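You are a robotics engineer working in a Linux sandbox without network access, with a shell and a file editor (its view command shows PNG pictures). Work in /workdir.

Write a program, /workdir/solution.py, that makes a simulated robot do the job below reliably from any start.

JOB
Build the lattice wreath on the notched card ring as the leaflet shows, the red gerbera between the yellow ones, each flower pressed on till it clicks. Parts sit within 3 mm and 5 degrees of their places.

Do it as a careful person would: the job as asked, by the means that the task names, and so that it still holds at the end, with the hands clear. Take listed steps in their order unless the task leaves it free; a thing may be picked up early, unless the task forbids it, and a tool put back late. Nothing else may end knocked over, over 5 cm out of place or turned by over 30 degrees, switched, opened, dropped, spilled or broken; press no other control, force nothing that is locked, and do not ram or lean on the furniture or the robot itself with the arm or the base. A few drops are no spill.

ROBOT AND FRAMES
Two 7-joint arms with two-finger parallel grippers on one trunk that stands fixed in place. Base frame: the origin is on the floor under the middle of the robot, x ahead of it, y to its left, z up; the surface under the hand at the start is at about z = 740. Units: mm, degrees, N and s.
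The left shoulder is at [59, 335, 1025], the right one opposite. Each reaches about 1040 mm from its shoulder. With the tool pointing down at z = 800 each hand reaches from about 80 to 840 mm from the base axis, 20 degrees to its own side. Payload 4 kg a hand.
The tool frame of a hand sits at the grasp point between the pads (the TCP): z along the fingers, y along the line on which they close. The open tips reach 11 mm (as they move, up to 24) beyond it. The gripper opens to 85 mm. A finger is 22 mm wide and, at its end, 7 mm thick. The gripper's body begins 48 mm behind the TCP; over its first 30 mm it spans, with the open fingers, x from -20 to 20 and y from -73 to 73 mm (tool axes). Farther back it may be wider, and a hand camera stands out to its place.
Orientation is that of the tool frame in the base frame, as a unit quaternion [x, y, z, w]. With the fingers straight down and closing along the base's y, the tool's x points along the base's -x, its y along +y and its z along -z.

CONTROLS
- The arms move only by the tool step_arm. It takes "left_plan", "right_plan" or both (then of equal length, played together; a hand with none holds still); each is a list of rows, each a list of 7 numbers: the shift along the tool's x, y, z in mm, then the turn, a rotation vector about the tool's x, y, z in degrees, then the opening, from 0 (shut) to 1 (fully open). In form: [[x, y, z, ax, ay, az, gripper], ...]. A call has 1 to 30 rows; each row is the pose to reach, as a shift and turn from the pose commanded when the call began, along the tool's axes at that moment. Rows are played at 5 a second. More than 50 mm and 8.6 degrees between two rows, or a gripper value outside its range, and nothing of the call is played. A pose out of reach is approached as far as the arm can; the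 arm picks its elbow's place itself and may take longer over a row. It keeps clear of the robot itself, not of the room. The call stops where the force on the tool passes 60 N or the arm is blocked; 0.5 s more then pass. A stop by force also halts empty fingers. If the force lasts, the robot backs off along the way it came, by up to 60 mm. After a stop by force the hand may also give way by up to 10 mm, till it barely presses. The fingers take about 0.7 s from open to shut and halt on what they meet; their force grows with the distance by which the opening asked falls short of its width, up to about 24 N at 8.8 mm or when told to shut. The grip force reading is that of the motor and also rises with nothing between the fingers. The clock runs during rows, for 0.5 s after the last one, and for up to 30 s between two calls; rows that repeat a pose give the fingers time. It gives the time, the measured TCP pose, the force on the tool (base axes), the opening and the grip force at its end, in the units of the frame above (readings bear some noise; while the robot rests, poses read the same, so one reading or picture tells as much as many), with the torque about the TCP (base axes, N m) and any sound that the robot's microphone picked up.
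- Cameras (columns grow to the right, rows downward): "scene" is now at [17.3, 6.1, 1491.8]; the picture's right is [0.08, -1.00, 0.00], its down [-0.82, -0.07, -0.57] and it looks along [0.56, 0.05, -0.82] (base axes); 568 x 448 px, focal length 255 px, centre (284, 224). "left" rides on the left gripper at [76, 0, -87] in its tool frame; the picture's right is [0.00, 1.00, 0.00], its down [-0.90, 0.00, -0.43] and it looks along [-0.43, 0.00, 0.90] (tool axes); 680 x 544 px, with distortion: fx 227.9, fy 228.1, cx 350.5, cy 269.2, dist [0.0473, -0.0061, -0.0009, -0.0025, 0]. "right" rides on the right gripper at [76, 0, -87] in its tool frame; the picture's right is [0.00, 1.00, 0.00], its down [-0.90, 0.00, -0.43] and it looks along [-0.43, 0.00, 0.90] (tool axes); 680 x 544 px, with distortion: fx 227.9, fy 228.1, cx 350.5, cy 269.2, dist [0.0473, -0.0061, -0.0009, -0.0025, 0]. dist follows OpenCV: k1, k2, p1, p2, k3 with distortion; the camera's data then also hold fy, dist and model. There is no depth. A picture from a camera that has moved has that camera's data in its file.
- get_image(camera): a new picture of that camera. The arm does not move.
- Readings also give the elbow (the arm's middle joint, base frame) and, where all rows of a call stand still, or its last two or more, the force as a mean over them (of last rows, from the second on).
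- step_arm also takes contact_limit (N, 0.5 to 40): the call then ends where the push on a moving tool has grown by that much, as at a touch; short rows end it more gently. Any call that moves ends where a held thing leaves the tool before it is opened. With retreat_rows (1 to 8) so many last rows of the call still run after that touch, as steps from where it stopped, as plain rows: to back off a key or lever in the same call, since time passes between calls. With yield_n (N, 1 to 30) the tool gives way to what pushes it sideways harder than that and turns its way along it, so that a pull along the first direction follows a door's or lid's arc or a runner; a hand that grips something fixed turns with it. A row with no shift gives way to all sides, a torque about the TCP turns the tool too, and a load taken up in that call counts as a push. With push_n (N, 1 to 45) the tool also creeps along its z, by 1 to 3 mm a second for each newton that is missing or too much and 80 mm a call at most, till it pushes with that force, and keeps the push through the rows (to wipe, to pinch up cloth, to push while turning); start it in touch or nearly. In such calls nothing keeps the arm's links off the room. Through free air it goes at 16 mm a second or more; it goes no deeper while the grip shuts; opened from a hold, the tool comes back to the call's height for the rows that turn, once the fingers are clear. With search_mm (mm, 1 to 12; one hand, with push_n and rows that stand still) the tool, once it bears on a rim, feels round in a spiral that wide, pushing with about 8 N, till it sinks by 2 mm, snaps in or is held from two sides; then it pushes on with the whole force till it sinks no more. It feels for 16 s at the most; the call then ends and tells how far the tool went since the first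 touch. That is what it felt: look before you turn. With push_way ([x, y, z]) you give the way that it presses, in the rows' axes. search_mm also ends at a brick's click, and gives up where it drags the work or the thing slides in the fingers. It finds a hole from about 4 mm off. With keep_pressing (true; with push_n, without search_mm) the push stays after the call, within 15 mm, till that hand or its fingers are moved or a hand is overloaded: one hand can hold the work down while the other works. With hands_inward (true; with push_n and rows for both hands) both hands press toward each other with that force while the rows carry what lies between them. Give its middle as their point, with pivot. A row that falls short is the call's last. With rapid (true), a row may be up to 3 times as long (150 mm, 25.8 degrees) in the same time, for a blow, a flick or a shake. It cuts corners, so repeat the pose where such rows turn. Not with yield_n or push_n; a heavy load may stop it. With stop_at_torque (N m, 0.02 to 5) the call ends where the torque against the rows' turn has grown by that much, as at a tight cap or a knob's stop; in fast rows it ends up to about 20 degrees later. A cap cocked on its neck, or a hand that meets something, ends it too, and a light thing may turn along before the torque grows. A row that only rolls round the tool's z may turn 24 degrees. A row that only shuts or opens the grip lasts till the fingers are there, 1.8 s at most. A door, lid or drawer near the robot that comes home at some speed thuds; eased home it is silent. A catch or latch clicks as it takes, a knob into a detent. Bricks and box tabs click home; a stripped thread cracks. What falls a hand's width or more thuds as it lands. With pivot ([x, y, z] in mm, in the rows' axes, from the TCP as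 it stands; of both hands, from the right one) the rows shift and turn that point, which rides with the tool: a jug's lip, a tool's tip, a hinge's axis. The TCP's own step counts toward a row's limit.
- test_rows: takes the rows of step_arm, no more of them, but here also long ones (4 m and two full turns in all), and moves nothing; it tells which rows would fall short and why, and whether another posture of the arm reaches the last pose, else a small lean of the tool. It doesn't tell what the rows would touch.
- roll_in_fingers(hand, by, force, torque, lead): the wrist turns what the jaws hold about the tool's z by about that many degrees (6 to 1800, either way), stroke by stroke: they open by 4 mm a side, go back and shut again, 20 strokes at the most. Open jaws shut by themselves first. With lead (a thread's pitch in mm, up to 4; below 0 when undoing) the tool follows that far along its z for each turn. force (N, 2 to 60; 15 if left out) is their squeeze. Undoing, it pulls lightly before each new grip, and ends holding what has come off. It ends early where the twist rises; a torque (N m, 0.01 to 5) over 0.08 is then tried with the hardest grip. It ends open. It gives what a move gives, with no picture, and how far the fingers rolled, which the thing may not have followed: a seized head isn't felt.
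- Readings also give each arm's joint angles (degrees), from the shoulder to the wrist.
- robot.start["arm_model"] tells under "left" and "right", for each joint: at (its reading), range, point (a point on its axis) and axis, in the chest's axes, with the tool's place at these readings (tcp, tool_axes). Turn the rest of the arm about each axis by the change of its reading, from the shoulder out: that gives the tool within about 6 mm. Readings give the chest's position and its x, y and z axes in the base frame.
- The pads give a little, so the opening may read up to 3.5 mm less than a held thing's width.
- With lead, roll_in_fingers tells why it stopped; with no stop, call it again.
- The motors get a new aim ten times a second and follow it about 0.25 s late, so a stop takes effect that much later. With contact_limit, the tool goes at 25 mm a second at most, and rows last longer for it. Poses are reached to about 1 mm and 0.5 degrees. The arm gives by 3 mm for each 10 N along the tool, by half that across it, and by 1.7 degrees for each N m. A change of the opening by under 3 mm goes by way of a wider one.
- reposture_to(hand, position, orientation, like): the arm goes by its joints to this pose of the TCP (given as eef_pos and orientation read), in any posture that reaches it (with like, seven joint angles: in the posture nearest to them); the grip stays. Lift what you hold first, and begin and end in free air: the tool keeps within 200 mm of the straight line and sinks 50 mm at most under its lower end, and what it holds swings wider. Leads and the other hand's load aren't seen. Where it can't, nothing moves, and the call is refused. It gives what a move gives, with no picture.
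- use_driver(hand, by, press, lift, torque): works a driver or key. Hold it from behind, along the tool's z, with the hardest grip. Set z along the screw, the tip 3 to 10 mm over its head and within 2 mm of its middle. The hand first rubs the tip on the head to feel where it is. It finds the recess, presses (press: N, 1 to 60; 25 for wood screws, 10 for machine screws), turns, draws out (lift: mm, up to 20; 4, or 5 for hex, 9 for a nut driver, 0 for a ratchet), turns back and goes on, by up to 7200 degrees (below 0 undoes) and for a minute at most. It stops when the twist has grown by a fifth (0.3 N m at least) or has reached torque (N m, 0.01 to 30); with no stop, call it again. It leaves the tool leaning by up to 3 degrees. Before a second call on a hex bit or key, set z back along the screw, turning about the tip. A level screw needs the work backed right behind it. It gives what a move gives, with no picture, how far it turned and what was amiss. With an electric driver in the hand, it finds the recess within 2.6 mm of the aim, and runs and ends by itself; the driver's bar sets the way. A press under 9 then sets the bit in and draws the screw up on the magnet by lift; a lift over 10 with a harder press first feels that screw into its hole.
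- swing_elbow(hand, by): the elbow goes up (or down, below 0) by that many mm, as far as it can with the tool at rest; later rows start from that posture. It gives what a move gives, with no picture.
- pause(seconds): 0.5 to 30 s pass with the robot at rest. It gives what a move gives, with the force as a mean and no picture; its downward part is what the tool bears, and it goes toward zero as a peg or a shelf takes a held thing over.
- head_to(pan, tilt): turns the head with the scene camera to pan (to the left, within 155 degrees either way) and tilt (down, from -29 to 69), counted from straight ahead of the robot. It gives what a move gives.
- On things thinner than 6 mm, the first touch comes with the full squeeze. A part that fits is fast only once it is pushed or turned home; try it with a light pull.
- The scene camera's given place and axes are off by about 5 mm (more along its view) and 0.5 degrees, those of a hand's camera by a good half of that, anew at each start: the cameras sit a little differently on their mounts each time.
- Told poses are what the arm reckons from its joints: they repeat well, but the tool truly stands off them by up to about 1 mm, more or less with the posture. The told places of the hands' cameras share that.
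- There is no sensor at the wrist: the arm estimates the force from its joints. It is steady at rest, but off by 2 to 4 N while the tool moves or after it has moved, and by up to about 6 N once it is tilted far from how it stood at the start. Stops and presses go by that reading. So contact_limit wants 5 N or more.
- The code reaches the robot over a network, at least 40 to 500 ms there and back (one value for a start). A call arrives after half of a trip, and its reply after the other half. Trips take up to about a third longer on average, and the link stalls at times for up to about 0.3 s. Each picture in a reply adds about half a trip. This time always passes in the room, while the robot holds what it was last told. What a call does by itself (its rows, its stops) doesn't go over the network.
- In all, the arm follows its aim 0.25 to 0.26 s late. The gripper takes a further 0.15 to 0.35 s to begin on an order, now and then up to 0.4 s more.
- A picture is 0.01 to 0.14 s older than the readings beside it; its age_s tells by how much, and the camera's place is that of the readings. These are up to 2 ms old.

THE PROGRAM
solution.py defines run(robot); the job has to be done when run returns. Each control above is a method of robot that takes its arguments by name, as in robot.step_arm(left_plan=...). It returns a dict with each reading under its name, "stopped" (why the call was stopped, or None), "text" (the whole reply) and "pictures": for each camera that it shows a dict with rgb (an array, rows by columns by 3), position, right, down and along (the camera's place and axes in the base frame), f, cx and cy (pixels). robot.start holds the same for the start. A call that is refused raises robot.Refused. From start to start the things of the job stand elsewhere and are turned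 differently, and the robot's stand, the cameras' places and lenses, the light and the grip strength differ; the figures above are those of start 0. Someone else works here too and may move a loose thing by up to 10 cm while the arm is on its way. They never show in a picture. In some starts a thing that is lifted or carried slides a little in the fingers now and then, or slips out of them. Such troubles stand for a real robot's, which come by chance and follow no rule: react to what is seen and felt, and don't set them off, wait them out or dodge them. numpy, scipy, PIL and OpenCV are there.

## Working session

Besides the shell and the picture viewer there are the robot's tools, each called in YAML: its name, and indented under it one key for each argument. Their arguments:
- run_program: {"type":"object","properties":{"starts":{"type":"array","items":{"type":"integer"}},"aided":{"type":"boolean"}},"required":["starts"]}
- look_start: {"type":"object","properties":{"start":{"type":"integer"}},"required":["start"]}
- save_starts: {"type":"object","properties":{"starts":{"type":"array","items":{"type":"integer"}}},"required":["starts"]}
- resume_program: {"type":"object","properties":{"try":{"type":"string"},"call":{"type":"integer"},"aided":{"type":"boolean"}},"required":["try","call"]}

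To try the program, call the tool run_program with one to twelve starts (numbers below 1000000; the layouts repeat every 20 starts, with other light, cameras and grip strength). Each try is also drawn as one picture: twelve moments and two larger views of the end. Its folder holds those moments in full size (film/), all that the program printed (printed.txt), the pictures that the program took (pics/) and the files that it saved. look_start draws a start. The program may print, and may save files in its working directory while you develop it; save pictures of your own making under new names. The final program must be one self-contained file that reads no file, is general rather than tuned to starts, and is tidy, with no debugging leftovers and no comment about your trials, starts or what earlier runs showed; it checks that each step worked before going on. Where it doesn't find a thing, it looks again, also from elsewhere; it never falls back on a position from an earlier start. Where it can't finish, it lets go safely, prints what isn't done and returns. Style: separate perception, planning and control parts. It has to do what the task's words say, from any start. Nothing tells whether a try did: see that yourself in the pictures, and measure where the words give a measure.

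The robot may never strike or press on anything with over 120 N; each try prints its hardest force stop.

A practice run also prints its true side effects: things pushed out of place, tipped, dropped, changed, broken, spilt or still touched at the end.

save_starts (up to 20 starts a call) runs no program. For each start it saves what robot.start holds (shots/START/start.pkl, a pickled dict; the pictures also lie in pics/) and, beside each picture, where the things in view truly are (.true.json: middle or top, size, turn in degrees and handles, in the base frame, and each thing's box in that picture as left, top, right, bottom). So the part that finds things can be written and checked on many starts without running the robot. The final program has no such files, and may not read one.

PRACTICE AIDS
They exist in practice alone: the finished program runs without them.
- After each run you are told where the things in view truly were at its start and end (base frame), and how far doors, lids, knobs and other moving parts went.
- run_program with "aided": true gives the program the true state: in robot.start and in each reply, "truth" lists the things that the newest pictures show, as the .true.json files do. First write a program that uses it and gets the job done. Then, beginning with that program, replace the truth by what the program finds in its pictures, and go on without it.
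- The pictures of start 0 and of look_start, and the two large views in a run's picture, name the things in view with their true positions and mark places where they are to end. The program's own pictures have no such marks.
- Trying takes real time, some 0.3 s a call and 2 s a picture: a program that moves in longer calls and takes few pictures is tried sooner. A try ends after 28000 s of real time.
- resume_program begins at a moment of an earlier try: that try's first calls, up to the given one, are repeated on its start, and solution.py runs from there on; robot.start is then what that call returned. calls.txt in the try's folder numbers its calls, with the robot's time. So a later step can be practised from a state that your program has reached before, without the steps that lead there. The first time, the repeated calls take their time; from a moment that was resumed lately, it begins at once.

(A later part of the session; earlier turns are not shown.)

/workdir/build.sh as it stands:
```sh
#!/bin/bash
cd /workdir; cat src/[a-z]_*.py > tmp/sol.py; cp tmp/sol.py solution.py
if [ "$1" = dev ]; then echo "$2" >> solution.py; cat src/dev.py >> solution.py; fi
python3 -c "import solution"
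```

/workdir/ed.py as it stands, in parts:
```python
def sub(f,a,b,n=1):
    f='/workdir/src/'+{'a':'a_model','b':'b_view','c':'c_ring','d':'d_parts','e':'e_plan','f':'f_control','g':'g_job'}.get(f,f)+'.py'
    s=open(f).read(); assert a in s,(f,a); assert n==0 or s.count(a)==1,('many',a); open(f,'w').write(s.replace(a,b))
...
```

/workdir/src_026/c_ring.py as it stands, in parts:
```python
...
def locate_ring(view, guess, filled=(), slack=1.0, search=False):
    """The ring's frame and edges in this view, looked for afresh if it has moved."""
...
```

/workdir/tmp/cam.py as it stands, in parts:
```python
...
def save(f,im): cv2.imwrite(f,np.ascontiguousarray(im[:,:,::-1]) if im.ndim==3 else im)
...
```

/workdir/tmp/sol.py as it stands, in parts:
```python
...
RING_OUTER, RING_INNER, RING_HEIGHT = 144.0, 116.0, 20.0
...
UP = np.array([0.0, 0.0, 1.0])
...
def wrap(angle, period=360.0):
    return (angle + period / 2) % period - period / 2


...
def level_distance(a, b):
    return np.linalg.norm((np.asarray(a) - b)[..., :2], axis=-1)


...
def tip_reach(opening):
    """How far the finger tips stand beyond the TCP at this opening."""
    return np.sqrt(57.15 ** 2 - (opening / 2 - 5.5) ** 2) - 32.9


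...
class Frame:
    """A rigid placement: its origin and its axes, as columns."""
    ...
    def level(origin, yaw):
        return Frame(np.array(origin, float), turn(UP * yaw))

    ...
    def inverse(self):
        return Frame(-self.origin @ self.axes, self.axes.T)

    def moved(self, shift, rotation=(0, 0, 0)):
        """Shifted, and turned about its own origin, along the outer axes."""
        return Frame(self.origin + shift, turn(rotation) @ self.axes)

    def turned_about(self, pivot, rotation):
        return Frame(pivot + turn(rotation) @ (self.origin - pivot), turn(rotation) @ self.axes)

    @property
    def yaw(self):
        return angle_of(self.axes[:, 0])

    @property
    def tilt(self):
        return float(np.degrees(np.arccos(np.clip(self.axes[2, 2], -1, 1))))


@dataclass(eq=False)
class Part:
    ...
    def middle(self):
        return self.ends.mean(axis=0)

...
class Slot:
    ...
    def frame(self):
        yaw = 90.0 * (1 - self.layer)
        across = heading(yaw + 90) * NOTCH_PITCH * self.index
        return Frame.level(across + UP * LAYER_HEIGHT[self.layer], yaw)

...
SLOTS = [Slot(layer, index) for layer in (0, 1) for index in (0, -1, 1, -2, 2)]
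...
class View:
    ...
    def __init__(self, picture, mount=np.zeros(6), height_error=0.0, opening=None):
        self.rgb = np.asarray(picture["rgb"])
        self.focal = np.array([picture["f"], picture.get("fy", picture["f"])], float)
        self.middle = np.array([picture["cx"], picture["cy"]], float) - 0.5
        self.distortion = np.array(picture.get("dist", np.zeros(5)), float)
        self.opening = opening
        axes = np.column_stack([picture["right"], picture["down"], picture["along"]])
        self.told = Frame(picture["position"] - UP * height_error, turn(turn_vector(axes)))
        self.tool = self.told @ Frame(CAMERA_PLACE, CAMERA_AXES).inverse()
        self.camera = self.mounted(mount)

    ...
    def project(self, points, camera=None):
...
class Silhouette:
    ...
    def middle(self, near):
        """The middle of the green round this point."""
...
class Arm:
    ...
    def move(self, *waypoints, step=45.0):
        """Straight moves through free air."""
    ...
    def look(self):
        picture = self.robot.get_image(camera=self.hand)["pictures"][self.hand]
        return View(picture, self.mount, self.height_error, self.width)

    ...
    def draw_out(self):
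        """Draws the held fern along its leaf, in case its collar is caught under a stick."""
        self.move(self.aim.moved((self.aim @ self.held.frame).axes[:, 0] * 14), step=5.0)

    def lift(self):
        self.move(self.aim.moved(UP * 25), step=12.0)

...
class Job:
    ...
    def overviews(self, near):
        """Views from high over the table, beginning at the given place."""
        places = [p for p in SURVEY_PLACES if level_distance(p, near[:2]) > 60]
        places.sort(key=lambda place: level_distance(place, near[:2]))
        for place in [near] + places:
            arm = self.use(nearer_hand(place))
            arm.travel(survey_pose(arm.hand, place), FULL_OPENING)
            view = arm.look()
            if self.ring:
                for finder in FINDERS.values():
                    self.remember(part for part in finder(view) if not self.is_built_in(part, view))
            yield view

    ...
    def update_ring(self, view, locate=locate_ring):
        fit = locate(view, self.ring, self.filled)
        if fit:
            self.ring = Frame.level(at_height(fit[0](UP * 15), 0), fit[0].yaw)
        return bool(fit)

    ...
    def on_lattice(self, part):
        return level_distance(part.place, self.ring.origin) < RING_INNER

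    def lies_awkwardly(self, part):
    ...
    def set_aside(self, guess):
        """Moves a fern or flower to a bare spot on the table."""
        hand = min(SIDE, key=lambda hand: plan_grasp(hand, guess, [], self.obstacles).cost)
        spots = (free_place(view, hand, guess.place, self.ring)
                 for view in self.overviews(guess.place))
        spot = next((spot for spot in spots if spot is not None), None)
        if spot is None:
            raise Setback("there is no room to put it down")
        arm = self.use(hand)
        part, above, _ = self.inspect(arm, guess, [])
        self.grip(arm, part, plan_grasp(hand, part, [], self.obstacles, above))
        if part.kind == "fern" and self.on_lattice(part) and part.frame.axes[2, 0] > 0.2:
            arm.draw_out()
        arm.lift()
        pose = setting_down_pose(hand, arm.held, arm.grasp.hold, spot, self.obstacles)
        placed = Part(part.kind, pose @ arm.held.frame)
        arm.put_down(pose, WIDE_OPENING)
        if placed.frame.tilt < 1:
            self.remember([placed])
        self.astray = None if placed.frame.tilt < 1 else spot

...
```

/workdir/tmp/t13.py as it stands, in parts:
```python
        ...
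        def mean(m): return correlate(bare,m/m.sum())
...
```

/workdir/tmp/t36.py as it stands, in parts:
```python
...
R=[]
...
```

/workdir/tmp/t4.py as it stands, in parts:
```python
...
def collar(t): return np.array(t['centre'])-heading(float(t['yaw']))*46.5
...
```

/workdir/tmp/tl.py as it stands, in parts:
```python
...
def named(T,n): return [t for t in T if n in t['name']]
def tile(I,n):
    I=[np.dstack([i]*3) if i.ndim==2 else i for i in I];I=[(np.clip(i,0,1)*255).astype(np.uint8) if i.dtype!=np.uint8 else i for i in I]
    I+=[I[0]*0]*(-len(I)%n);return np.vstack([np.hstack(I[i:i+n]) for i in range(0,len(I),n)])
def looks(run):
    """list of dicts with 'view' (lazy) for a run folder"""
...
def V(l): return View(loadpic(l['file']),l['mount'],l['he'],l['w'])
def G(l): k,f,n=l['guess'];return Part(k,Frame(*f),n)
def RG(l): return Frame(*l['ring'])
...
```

```bash
cd /workdir/tmp && cat > t51.py <<'EOF'
from tl import *
I=[]
for s in (1004,1005,1006,1010,1011,1001):
    L=looks(f'026_start{s}')
    ks=[k for k in L if L[k]['where'][-1]=='inspect']
    l=L[ks[-1]];v=V(l);g=G(l);R=RG(l)
    t=min(named(l['truth'],'fern'),key=lambda t:np.linalg.norm(np.array(t['centre'])[:2]-g.middle[:2]))
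    rt=named(l['truth'],'ring')[0];R=Frame.level([*rt['centre'][:2],740],rt['yaw']+90)
    print(s,ks[-1],R.inverse()(t['centre']),wrap(t['yaw']-R.yaw),t['tilt'],{k:t[k] for k in t if k not in('name','centre','yaw','tilt','box')})
    px=v.project(np.array([t['centre']],float))[0]
    im=cv2.resize(cv2.getRectSubPix(v.rgb,(200,200),tuple(map(float,px))),None,fx=2.5,fy=2.5,interpolation=cv2.INTER_CUBIC);cv2.putText(im,str(s),(5,25),0,1,(255,0,255),2);I.append(im)
save('o.png',tile(I,3))
EOF
OMP_NUM_THREADS=1 python3 t51.py
```

```text
1004 797 [27.16 90.11 15.  ] -12.0 167 {'size': [109.0, 40.0, 9.0], 'foot_top_z': [744.0, 767.0]}
1005 918 [23.77 92.89 19.  ] -9.0 12 {'size': [109.0, 40.0, 9.0], 'foot_top_z': [748.0, 769.0]}
1006 792 [-4. 96. 18.] 3.0 11 {'size': [109.0, 40.0, 9.0], 'foot_top_z': [749.0, 767.0]}
1010 568 [-22.82 -61.28  23.  ] 157.0 23 {'size': [109.0, 40.0, 9.0], 'foot_top_z': [743.0, 783.0]}
1011 781 [84.67 10.58 26.  ] -35.0 25 {'size': [109.0, 40.0, 9.0], 'foot_top_z': [737.0, 795.0]}
1001 461 [ 167.27 -425.1     4.  ] -16.0 0 {'size': [109.0, 40.0, 9.0], 'foot_top_z': [740.0, 749.0]}
```

View /workdir/tmp/o.png

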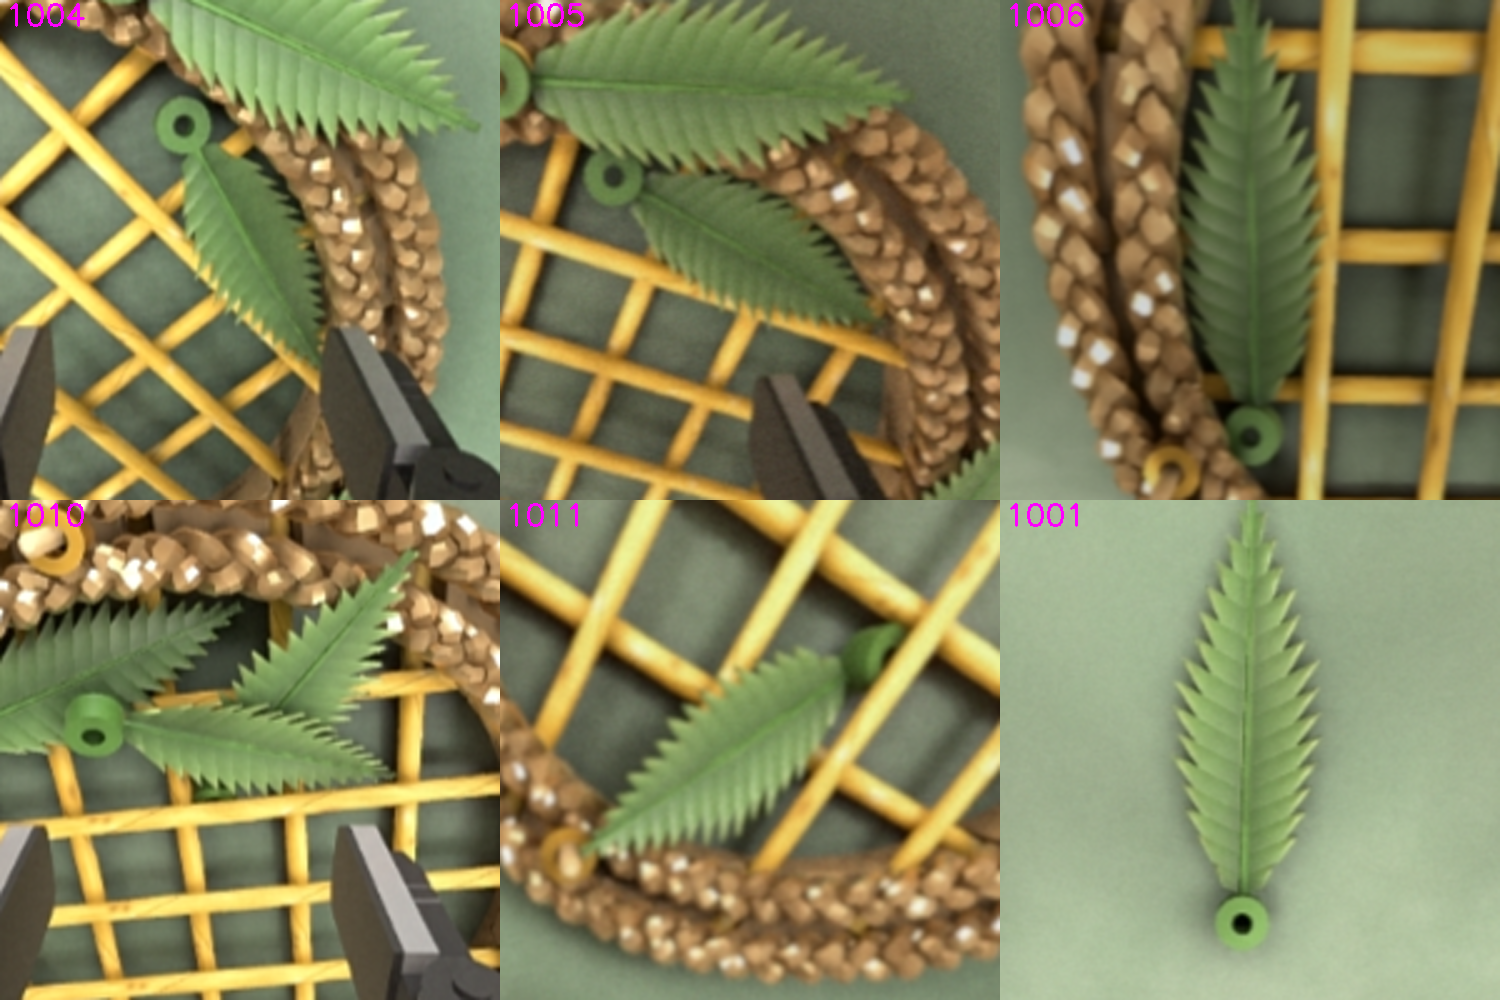

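```bash
cd /workdir/tmp && sed -n 145,236p ../src/c_ring.py && cat > t52.py <<'EOF'
from tl import *
import time
rows=[]
for s in (1000,1002,1004,1009,1019,1033):
    L=looks(f'026_start{s}')
    for k,l in L.items():
        if l['where'][-1]!='overviews' or l['filled']<10 or not l['file']: continue
        rt=named(l['truth'],'ring');pl=named(l['truth'],'plait')
        if not rt or not pl or pl[0]['centre'][2]<760: continue
        T=Frame.level([*rt[0]['centre'][:2],740],rt[0]['yaw']+90)
        v=V(l);R=RG(l);d=level_distance(v.camera.origin,R.origin)
        if d>260: continue
        t=time.time();f=locate_ring(v,R,SLOTS);t=time.time()-t
        rows.append((s,k,round(d),round(level_distance(R.origin,T.origin),1),round(level_distance(f[0](UP*15),T.origin),1) if f else -1,round(wrap(f[0].yaw-T.yaw),1) if f else 0,round(t,2)))
A=np.array(rows);print(len(A),'none',(A[:,4]<0).sum(),'time',A[:,6].mean())
print(A[(A[:,4]>2.5)|(A[:,4]<0)|(A[:,3]>12)][:40])
EOF
OMP_NUM_THREADS=1 timeout 560 python3 t52.py
```

```text
def fit_ring(view, ring, filled=(), slack=1.0):
    """Refines the ring's frame on its edges and its sticks; None if they aren't there.

    A full lattice is enough by itself, and the plait hides the edges from then on.
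    Slack is how far, in mm, the camera's own place may be off.
    """
    change = np.zeros(7)
    stiffness = np.array([0.01, 0.01, 3 / slack, 20 / slack, 20 / slack, 0.05, 3])
    for reach in (6, 3, 2):
        frame = ring.moved(change[:3], change[3:6])
        edges = match_lattice(view, frame, filled, reach) if filled else None
        if len(filled) < len(SLOTS):
            outline = match_outline(view, frame, filled, reach)
            edges = edges + outline if edges else outline
        if len(edges.points) < 40:
            return None

        def misses(x):
            return edges.misses(view, ring.moved(x[:3], x[3:6]), x[6])

        change = least_squares(lambda x: np.r_[misses(x), x * stiffness], change,
                               loss="soft_l1", f_scale=0.3, max_nfev=25).x
    agreeing = np.abs(misses(change)) < 0.8
    if agreeing.sum() < max(35, 0.42 * edges.expected):
        return None
    return ring.moved(change[:3], change[3:6]), edges.those(agreeing)


def best_ring_yaw(view, middle, near, filled):
    """The turn, within 45 degrees of near, at which the notches or the sticks show."""
    def evidence(yaw):
        ring, total = Frame.level(middle, yaw), 0.0
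        for slot in filled or SLOTS:
            if filled:
                along, lift, image = np.arange(-80.0, 81, 8), 0.0, view.straw
            else:
                along = np.outer([-1, 1], slot.free_span + np.arange(4, 16, 2)).ravel()
                lift, image = RING_HEIGHT - LAYER_HEIGHT[slot.layer], -view.bright
            local = [[[x, y, lift] for x in along] for y in (-10, 0, 10)]
            values, clear = view.sample((ring @ slot.frame)(local), image, view.clear)
            total += ((values[1] - values[::2].max(axis=0)) * clear.min(axis=0)).sum()
        return total
    return max(near + np.arange(-45, 45, 1.5), key=evidence)


def lattice_phase(view, guess):
    """The frame nearest to the guess whose cells are those of the full lattice in view."""
    grid = Grid(guess.moved(UP * np.mean(LAYER_HEIGHT)), 120, 120, 0.5)
    straw = ramp(view.sample(grid.points, view.straw), 0, 1)
    ridges = straw - blur(straw, 5)

    def wave(yaw):
        cells = (grid.points - guess.origin) @ heading(yaw) / NOTCH_PITCH
        return (ridges * np.exp(2j * np.pi * cells)).sum()

    yaw = max(guess.yaw + np.arange(-45.0, 45), key=lambda a: abs(wave(a) * wave(a + 90)))
    shift = sum(heading(a) * np.angle(wave(a)) for a in (yaw, yaw + 90)) * NOTCH_PITCH / (2 * np.pi)
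    return Frame.level(guess.origin + shift, yaw)


def step_to_lattice(view, ring):
    """The lattice repeats: steps the frame by whole cells till its sticks match best."""
    def match(frame):
        edges = match_lattice(view, frame, SLOTS, 3)
        return len(edges.points) - 0.4 * edges.expected + 9 * (frame is ring)

    for _ in range(4):
        steps = [ring @ Frame.level(NOTCH_PITCH * way.round(), 0)
                 for way in heading(np.arange(0, 360, 45.0))]
        best = max([ring] + steps, key=match)
        if best is ring:
            break
        ring = best
    return ring


def locate_ring(view, guess, filled=(), slack=1.0, search=False):
    """The ring's frame and edges in this view, looked for afresh if it has moved."""
    fit = None if search else fit_ring(view, guess, filled, slack)
    if len(filled) == len(SLOTS):
        frame = fit[0] if fit else lattice_phase(view, guess)
        stepped = step_to_lattice(view, frame)
        return fit if fit and stepped is frame else fit_ring(view, stepped, filled)
    if fit and level_distance(fit[0].origin, guess.origin) < 3:
        return fit
    for middle in find_hoops(view):
        if level_distance(middle, guess.origin) < 150:
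            yaw = best_ring_yaw(view, middle, guess.yaw, filled)
            return fit_ring(view, Frame.level(middle, yaw), filled, slack) or fit
    return fit


238 none 8 time 0.07638655462184876
[[1000.    304.    213.      1.8     3.      1.      0.08]
 [1000.    652.    254.      2.2    -1.      0.      0.18]
 [1002.    336.    247.      0.6    -1.      0.      0.18]
 [1002.    567.    179.    121.3     1.5     0.3     0.28]
 [1002.    573.    222.    121.3     1.4     0.3     0.2 ]
 [1002.    603.     44.    121.3     0.4     0.1     0.33]
 [1002.    606.    246.      0.4    -1.      0.      0.17]
 [1002.    648.    215.      1.6    -1.      0.      0.19]
 [1009.    268.    256.      0.3    -1.      0.      0.18]
 [1009.    344.     73.     22.4     0.1     0.      0.21]
 [1009.    578.    255.      0.7    -1.      0.      0.21]
 [1009.    586.    202.      0.7    -1.      0.      0.19]
 [1009.    588.    249.      0.7    -1.      0.      0.18]
 [1033.    265.    142.      1.9     2.8     0.      0.07]
 [1033.    289.    209.      2.7     3.3     0.1     0.08]
 [1033.    311.     79.      2.3     2.7     0.      0.09]
 [1033.    410.     57.     13.4     2.      0.1     0.22]
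 [1033.    624.     30.     27.3     1.5     0.      0.25]]
```

```bash
cd /workdir && cat > /tmp/e1.py <<'EOF'
import sys; sys.path.insert(0,'/workdir')
from ed import *
sub('g','''            view = arm.look()
            if self.ring:
''','''            view = arm.look()
            if self.plait_on and level_distance(view.camera.origin, self.ring.origin) < 230:
                self.update_ring(view)
            if self.ring:
''')
sub('g','''        if part.kind == "fern" and self.on_lattice(part) and part.frame.axes[2, 0] > 0.2:
            arm.draw_out()
        arm.lift()
''','''        if part.kind == "fern" and self.on_lattice(part):
            arm.draw_out()
        arm.lift()
''')
sub('g','''        return level_distance(part.place, self.ring.origin) < RING_INNER
''','''        return level_distance(part.ends, self.ring.origin).min() < RING_INNER
''')
sub('f','''        """Draws the held fern along its leaf, in case its collar is caught under a stick."""
        self.move(self.aim.moved((self.aim @ self.held.frame).axes[:, 0] * 14), step=5.0)
''','''        """Draws a fern that slopes up along its leaf: its lower end may be under a stick."""
        along = (self.aim @ self.held.frame).axes[:, 0]
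        if abs(along[2]) > 0.2:
            self.move(self.aim.moved(along * np.sign(along[2]) * 14), step=5.0)
''')
sub('f','''    @property
    def clicked(self):
''','''    @property
    def droop(self):
        """How far the leaf of a held fern hangs down below its collar."""
        if not self.held or self.held.kind != "fern":
            return 0.0
        return max(0.0, self.aim([0, 0, tip_reach(0) + 8])[2] - self.aim(self.held.ends)[:, 2].min())

    @property
    def clicked(self):
''')
sub('f','''            self.opening = opening
        low = [''','''            self.opening = opening
        height += self.droop
        low = [''')
sub('f','''        """How far the leaf of a held fern hangs down below its collar."""
        if not self.held or self.held.kind != "fern":
            return 0.0
        return max(0.0, self.aim([0, 0, tip_reach(0) + 8])[2] - self.aim(self.held.ends)[:, 2].min())
''','''        """By how much an end of the held part hangs lower than a level part would."""
        if not self.held:
            return 0.0
        lowest = self.aim(self.held.ends)[:, 2].min()
        return max(0.0, self.aim.origin[2] - tip_reach(0) - 8 - lowest)
''')
EOF
python3 /tmp/e1.py && ./build.sh && python3 tmp/undefined.py tmp/sol.py; grep -n "on_lattice" src/g_job.py; sed -n 174,252p src/d_parts.py
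```

```text
unused globals ['Slot', 'run']
unused methods []
long lines []
432:    def on_lattice(self, part):
438:        return (part.doubtful or self.on_lattice(part) or part.frame.tilt > 15
481:        if part.kind == "fern" and self.on_lattice(part):
def fern_outline_distance(x, y):
    """About how far outside a fern's outline a point of its own plane lies."""
    half_width = np.interp(x, LEAF_STATIONS, LEAF_HALF_WIDTHS)
    beyond = np.maximum(np.maximum(LEAF_STATIONS[0] - x, x - LEAF_STATIONS[-1]), 0)
    return np.minimum(np.abs(y) - half_width + beyond, np.hypot(x, y) - COLLAR_RADIUS - 1)


def find_ferns(view):
    grid = view.footprint(5, 0.4)
    leafy, warm, rich, bare, clear = view.sample(
        grid.points, blur(view.leafy, 1), view.warm, view.rich, view.bare, view.clear)
    collar_green = correlate(leafy * np.clip(rich - 1.2 * warm, 0, 1), band(0, 8, grid.scale))
    x, y = np.mgrid[-44:45, -44:45] / grid.scale
    distance = [fern_outline_distance(x * c + y * s, y * c - x * s)
                for c, s, _ in heading(np.arange(0, 360, 6.0))]
    scores = np.array([correlate(leafy, (d < 0) / (d < 0).sum()
                                 - (np.abs(d - 5) < 4) / (np.abs(d - 5) < 4).sum())
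                       for d in distance])
    on_table = correlate(bare, band(0, 45, grid.scale)) > 0.2 * clear
    score = (scores.max(axis=0) + 0.6 * collar_green) * (scores.max(axis=0) > 0.25) * on_table
    ferns = []
    for i, j in grid.peaks(score, 0.62, 8):
        fern = Part("fern", Frame.level(at_height(grid.points[i, j], 0),
                                        6.0 * scores[:, i, j].argmax()))
        tip_in_sight = view.sample(fern.frame([[[105, 0, 5]]]), view.clear).all()
        if (tip_in_sight or score[i, j] > 0.95) and not any(
                fern.is_at(other) or segment_distance(fern.place, *other.ends) < 15
                for other in ferns):
            ferns.append(fern)
    return ferns


def rim_strength(image, radius, scale):
    """How much the image rises outward across each quarter of a circle round each cell."""
    kernel = band(radius, radius + 1.5, scale) - band(radius - 1.5, radius, scale, radius + 1.5)
    half = len(kernel) // 2
    x, y = np.mgrid[-half:half + 1, -half:half + 1]
    shares = [np.maximum(way, 0) ** 2 / np.maximum(x * x + y * y, 1) for way in (x, y, -x, -y)]
    return np.array([correlate(image, 4 * kernel * share) for share in shares])


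def find_collar(view, top, reach):
    """The middle of a collar's top face, near this frame and in its plane, and a score."""
    grid = Grid(top, reach[0] + 11, reach[1] + 11, 3)
    warm, rich, green, clear = view.sample(grid.points, view.warm, view.rich,
                                           view.relative[..., 1].copy(), view.clear)
    collar_green = np.clip(rich - 1.5 * warm, 0, 1) * ramp(warm, 0.05, -0.02)
    face = correlate(collar_green, band(0, COLLAR_RADIUS, 3))
    rim = rim_strength(collar_green, COLLAR_RADIUS, 3).mean(axis=0)
    hole = np.maximum(*(rim_strength(image, HOLE_RADIUS, 3) for image in (green, collar_green)))
    hole = np.clip(hole, 0, 1).prod(axis=0) ** 0.25
    return grid.peak(np.sqrt(np.maximum(face + rim, 0) * hole) * clear * grid.within(reach))


def fit_leaf(views, fern, free_pitch):
    """Turns a fern about its collar till its leaf matches the views; (frame, score)."""
    x, y = np.meshgrid(np.arange(14.0, 108), np.arange(-26.0, 27), indexing="ij")
    distance = fern_outline_distance(x, y)
    inside, outside = (distance < 0) & (distance > -7), (distance > 0) & (distance < 7)
    weights = inside / inside.sum() - outside / outside.sum()
    points = np.stack([x, y, np.full_like(x, LEAF_HEIGHT - COLLAR_HEIGHT)], axis=-1)
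    top = Frame(fern(UP * COLLAR_HEIGHT), fern.axes)

    def posed(angles):
        return top @ Frame(np.zeros(3), turn(UP * angles[0]) @ turn([0, angles[1], 0]))

    def score(angles):
        return np.mean([(view.sample(posed(angles)(points), view.leafy) * weights).sum()
                        for view in views])

    pitches = np.arange(-24, 25, 6.0) if free_pitch else [0.0]
    yaw, pitch = max(((a, b) for a in np.arange(-24, 25, 3.0) for b in pitches), key=score)
    if free_pitch:
        yaw, pitch = max(((yaw + a, pitch + b) for a in (-2, -1, 0, 1, 2)
                          for b in np.arange(-4.5, 5, 1.5)), key=score)
    best = max(((yaw + a, pitch) for a in np.arange(-2, 2.1, 0.25)), key=score)
    return posed(best) @ Frame.level(-UP * COLLAR_HEIGHT, 0), float(score(best))
```

```bash
cd /workdir; ./build.sh dev && cd tmp && OMP_NUM_THREADS=1 python3 mock.py 014_start21 30 | tail -3 | cut -c1-200
```

```text
  #53 lower long in hand [-56.12   0.    18.74] w 6.7 off aim [-0.  0. -0.] yaw 89.9 tilt 0.0 tw 134 q7 45.87473071444853 
  #53 PUT DOWN long at [ 483.59 -232.02  777.  ] lean [ 0. -0.  0.]
limit
```

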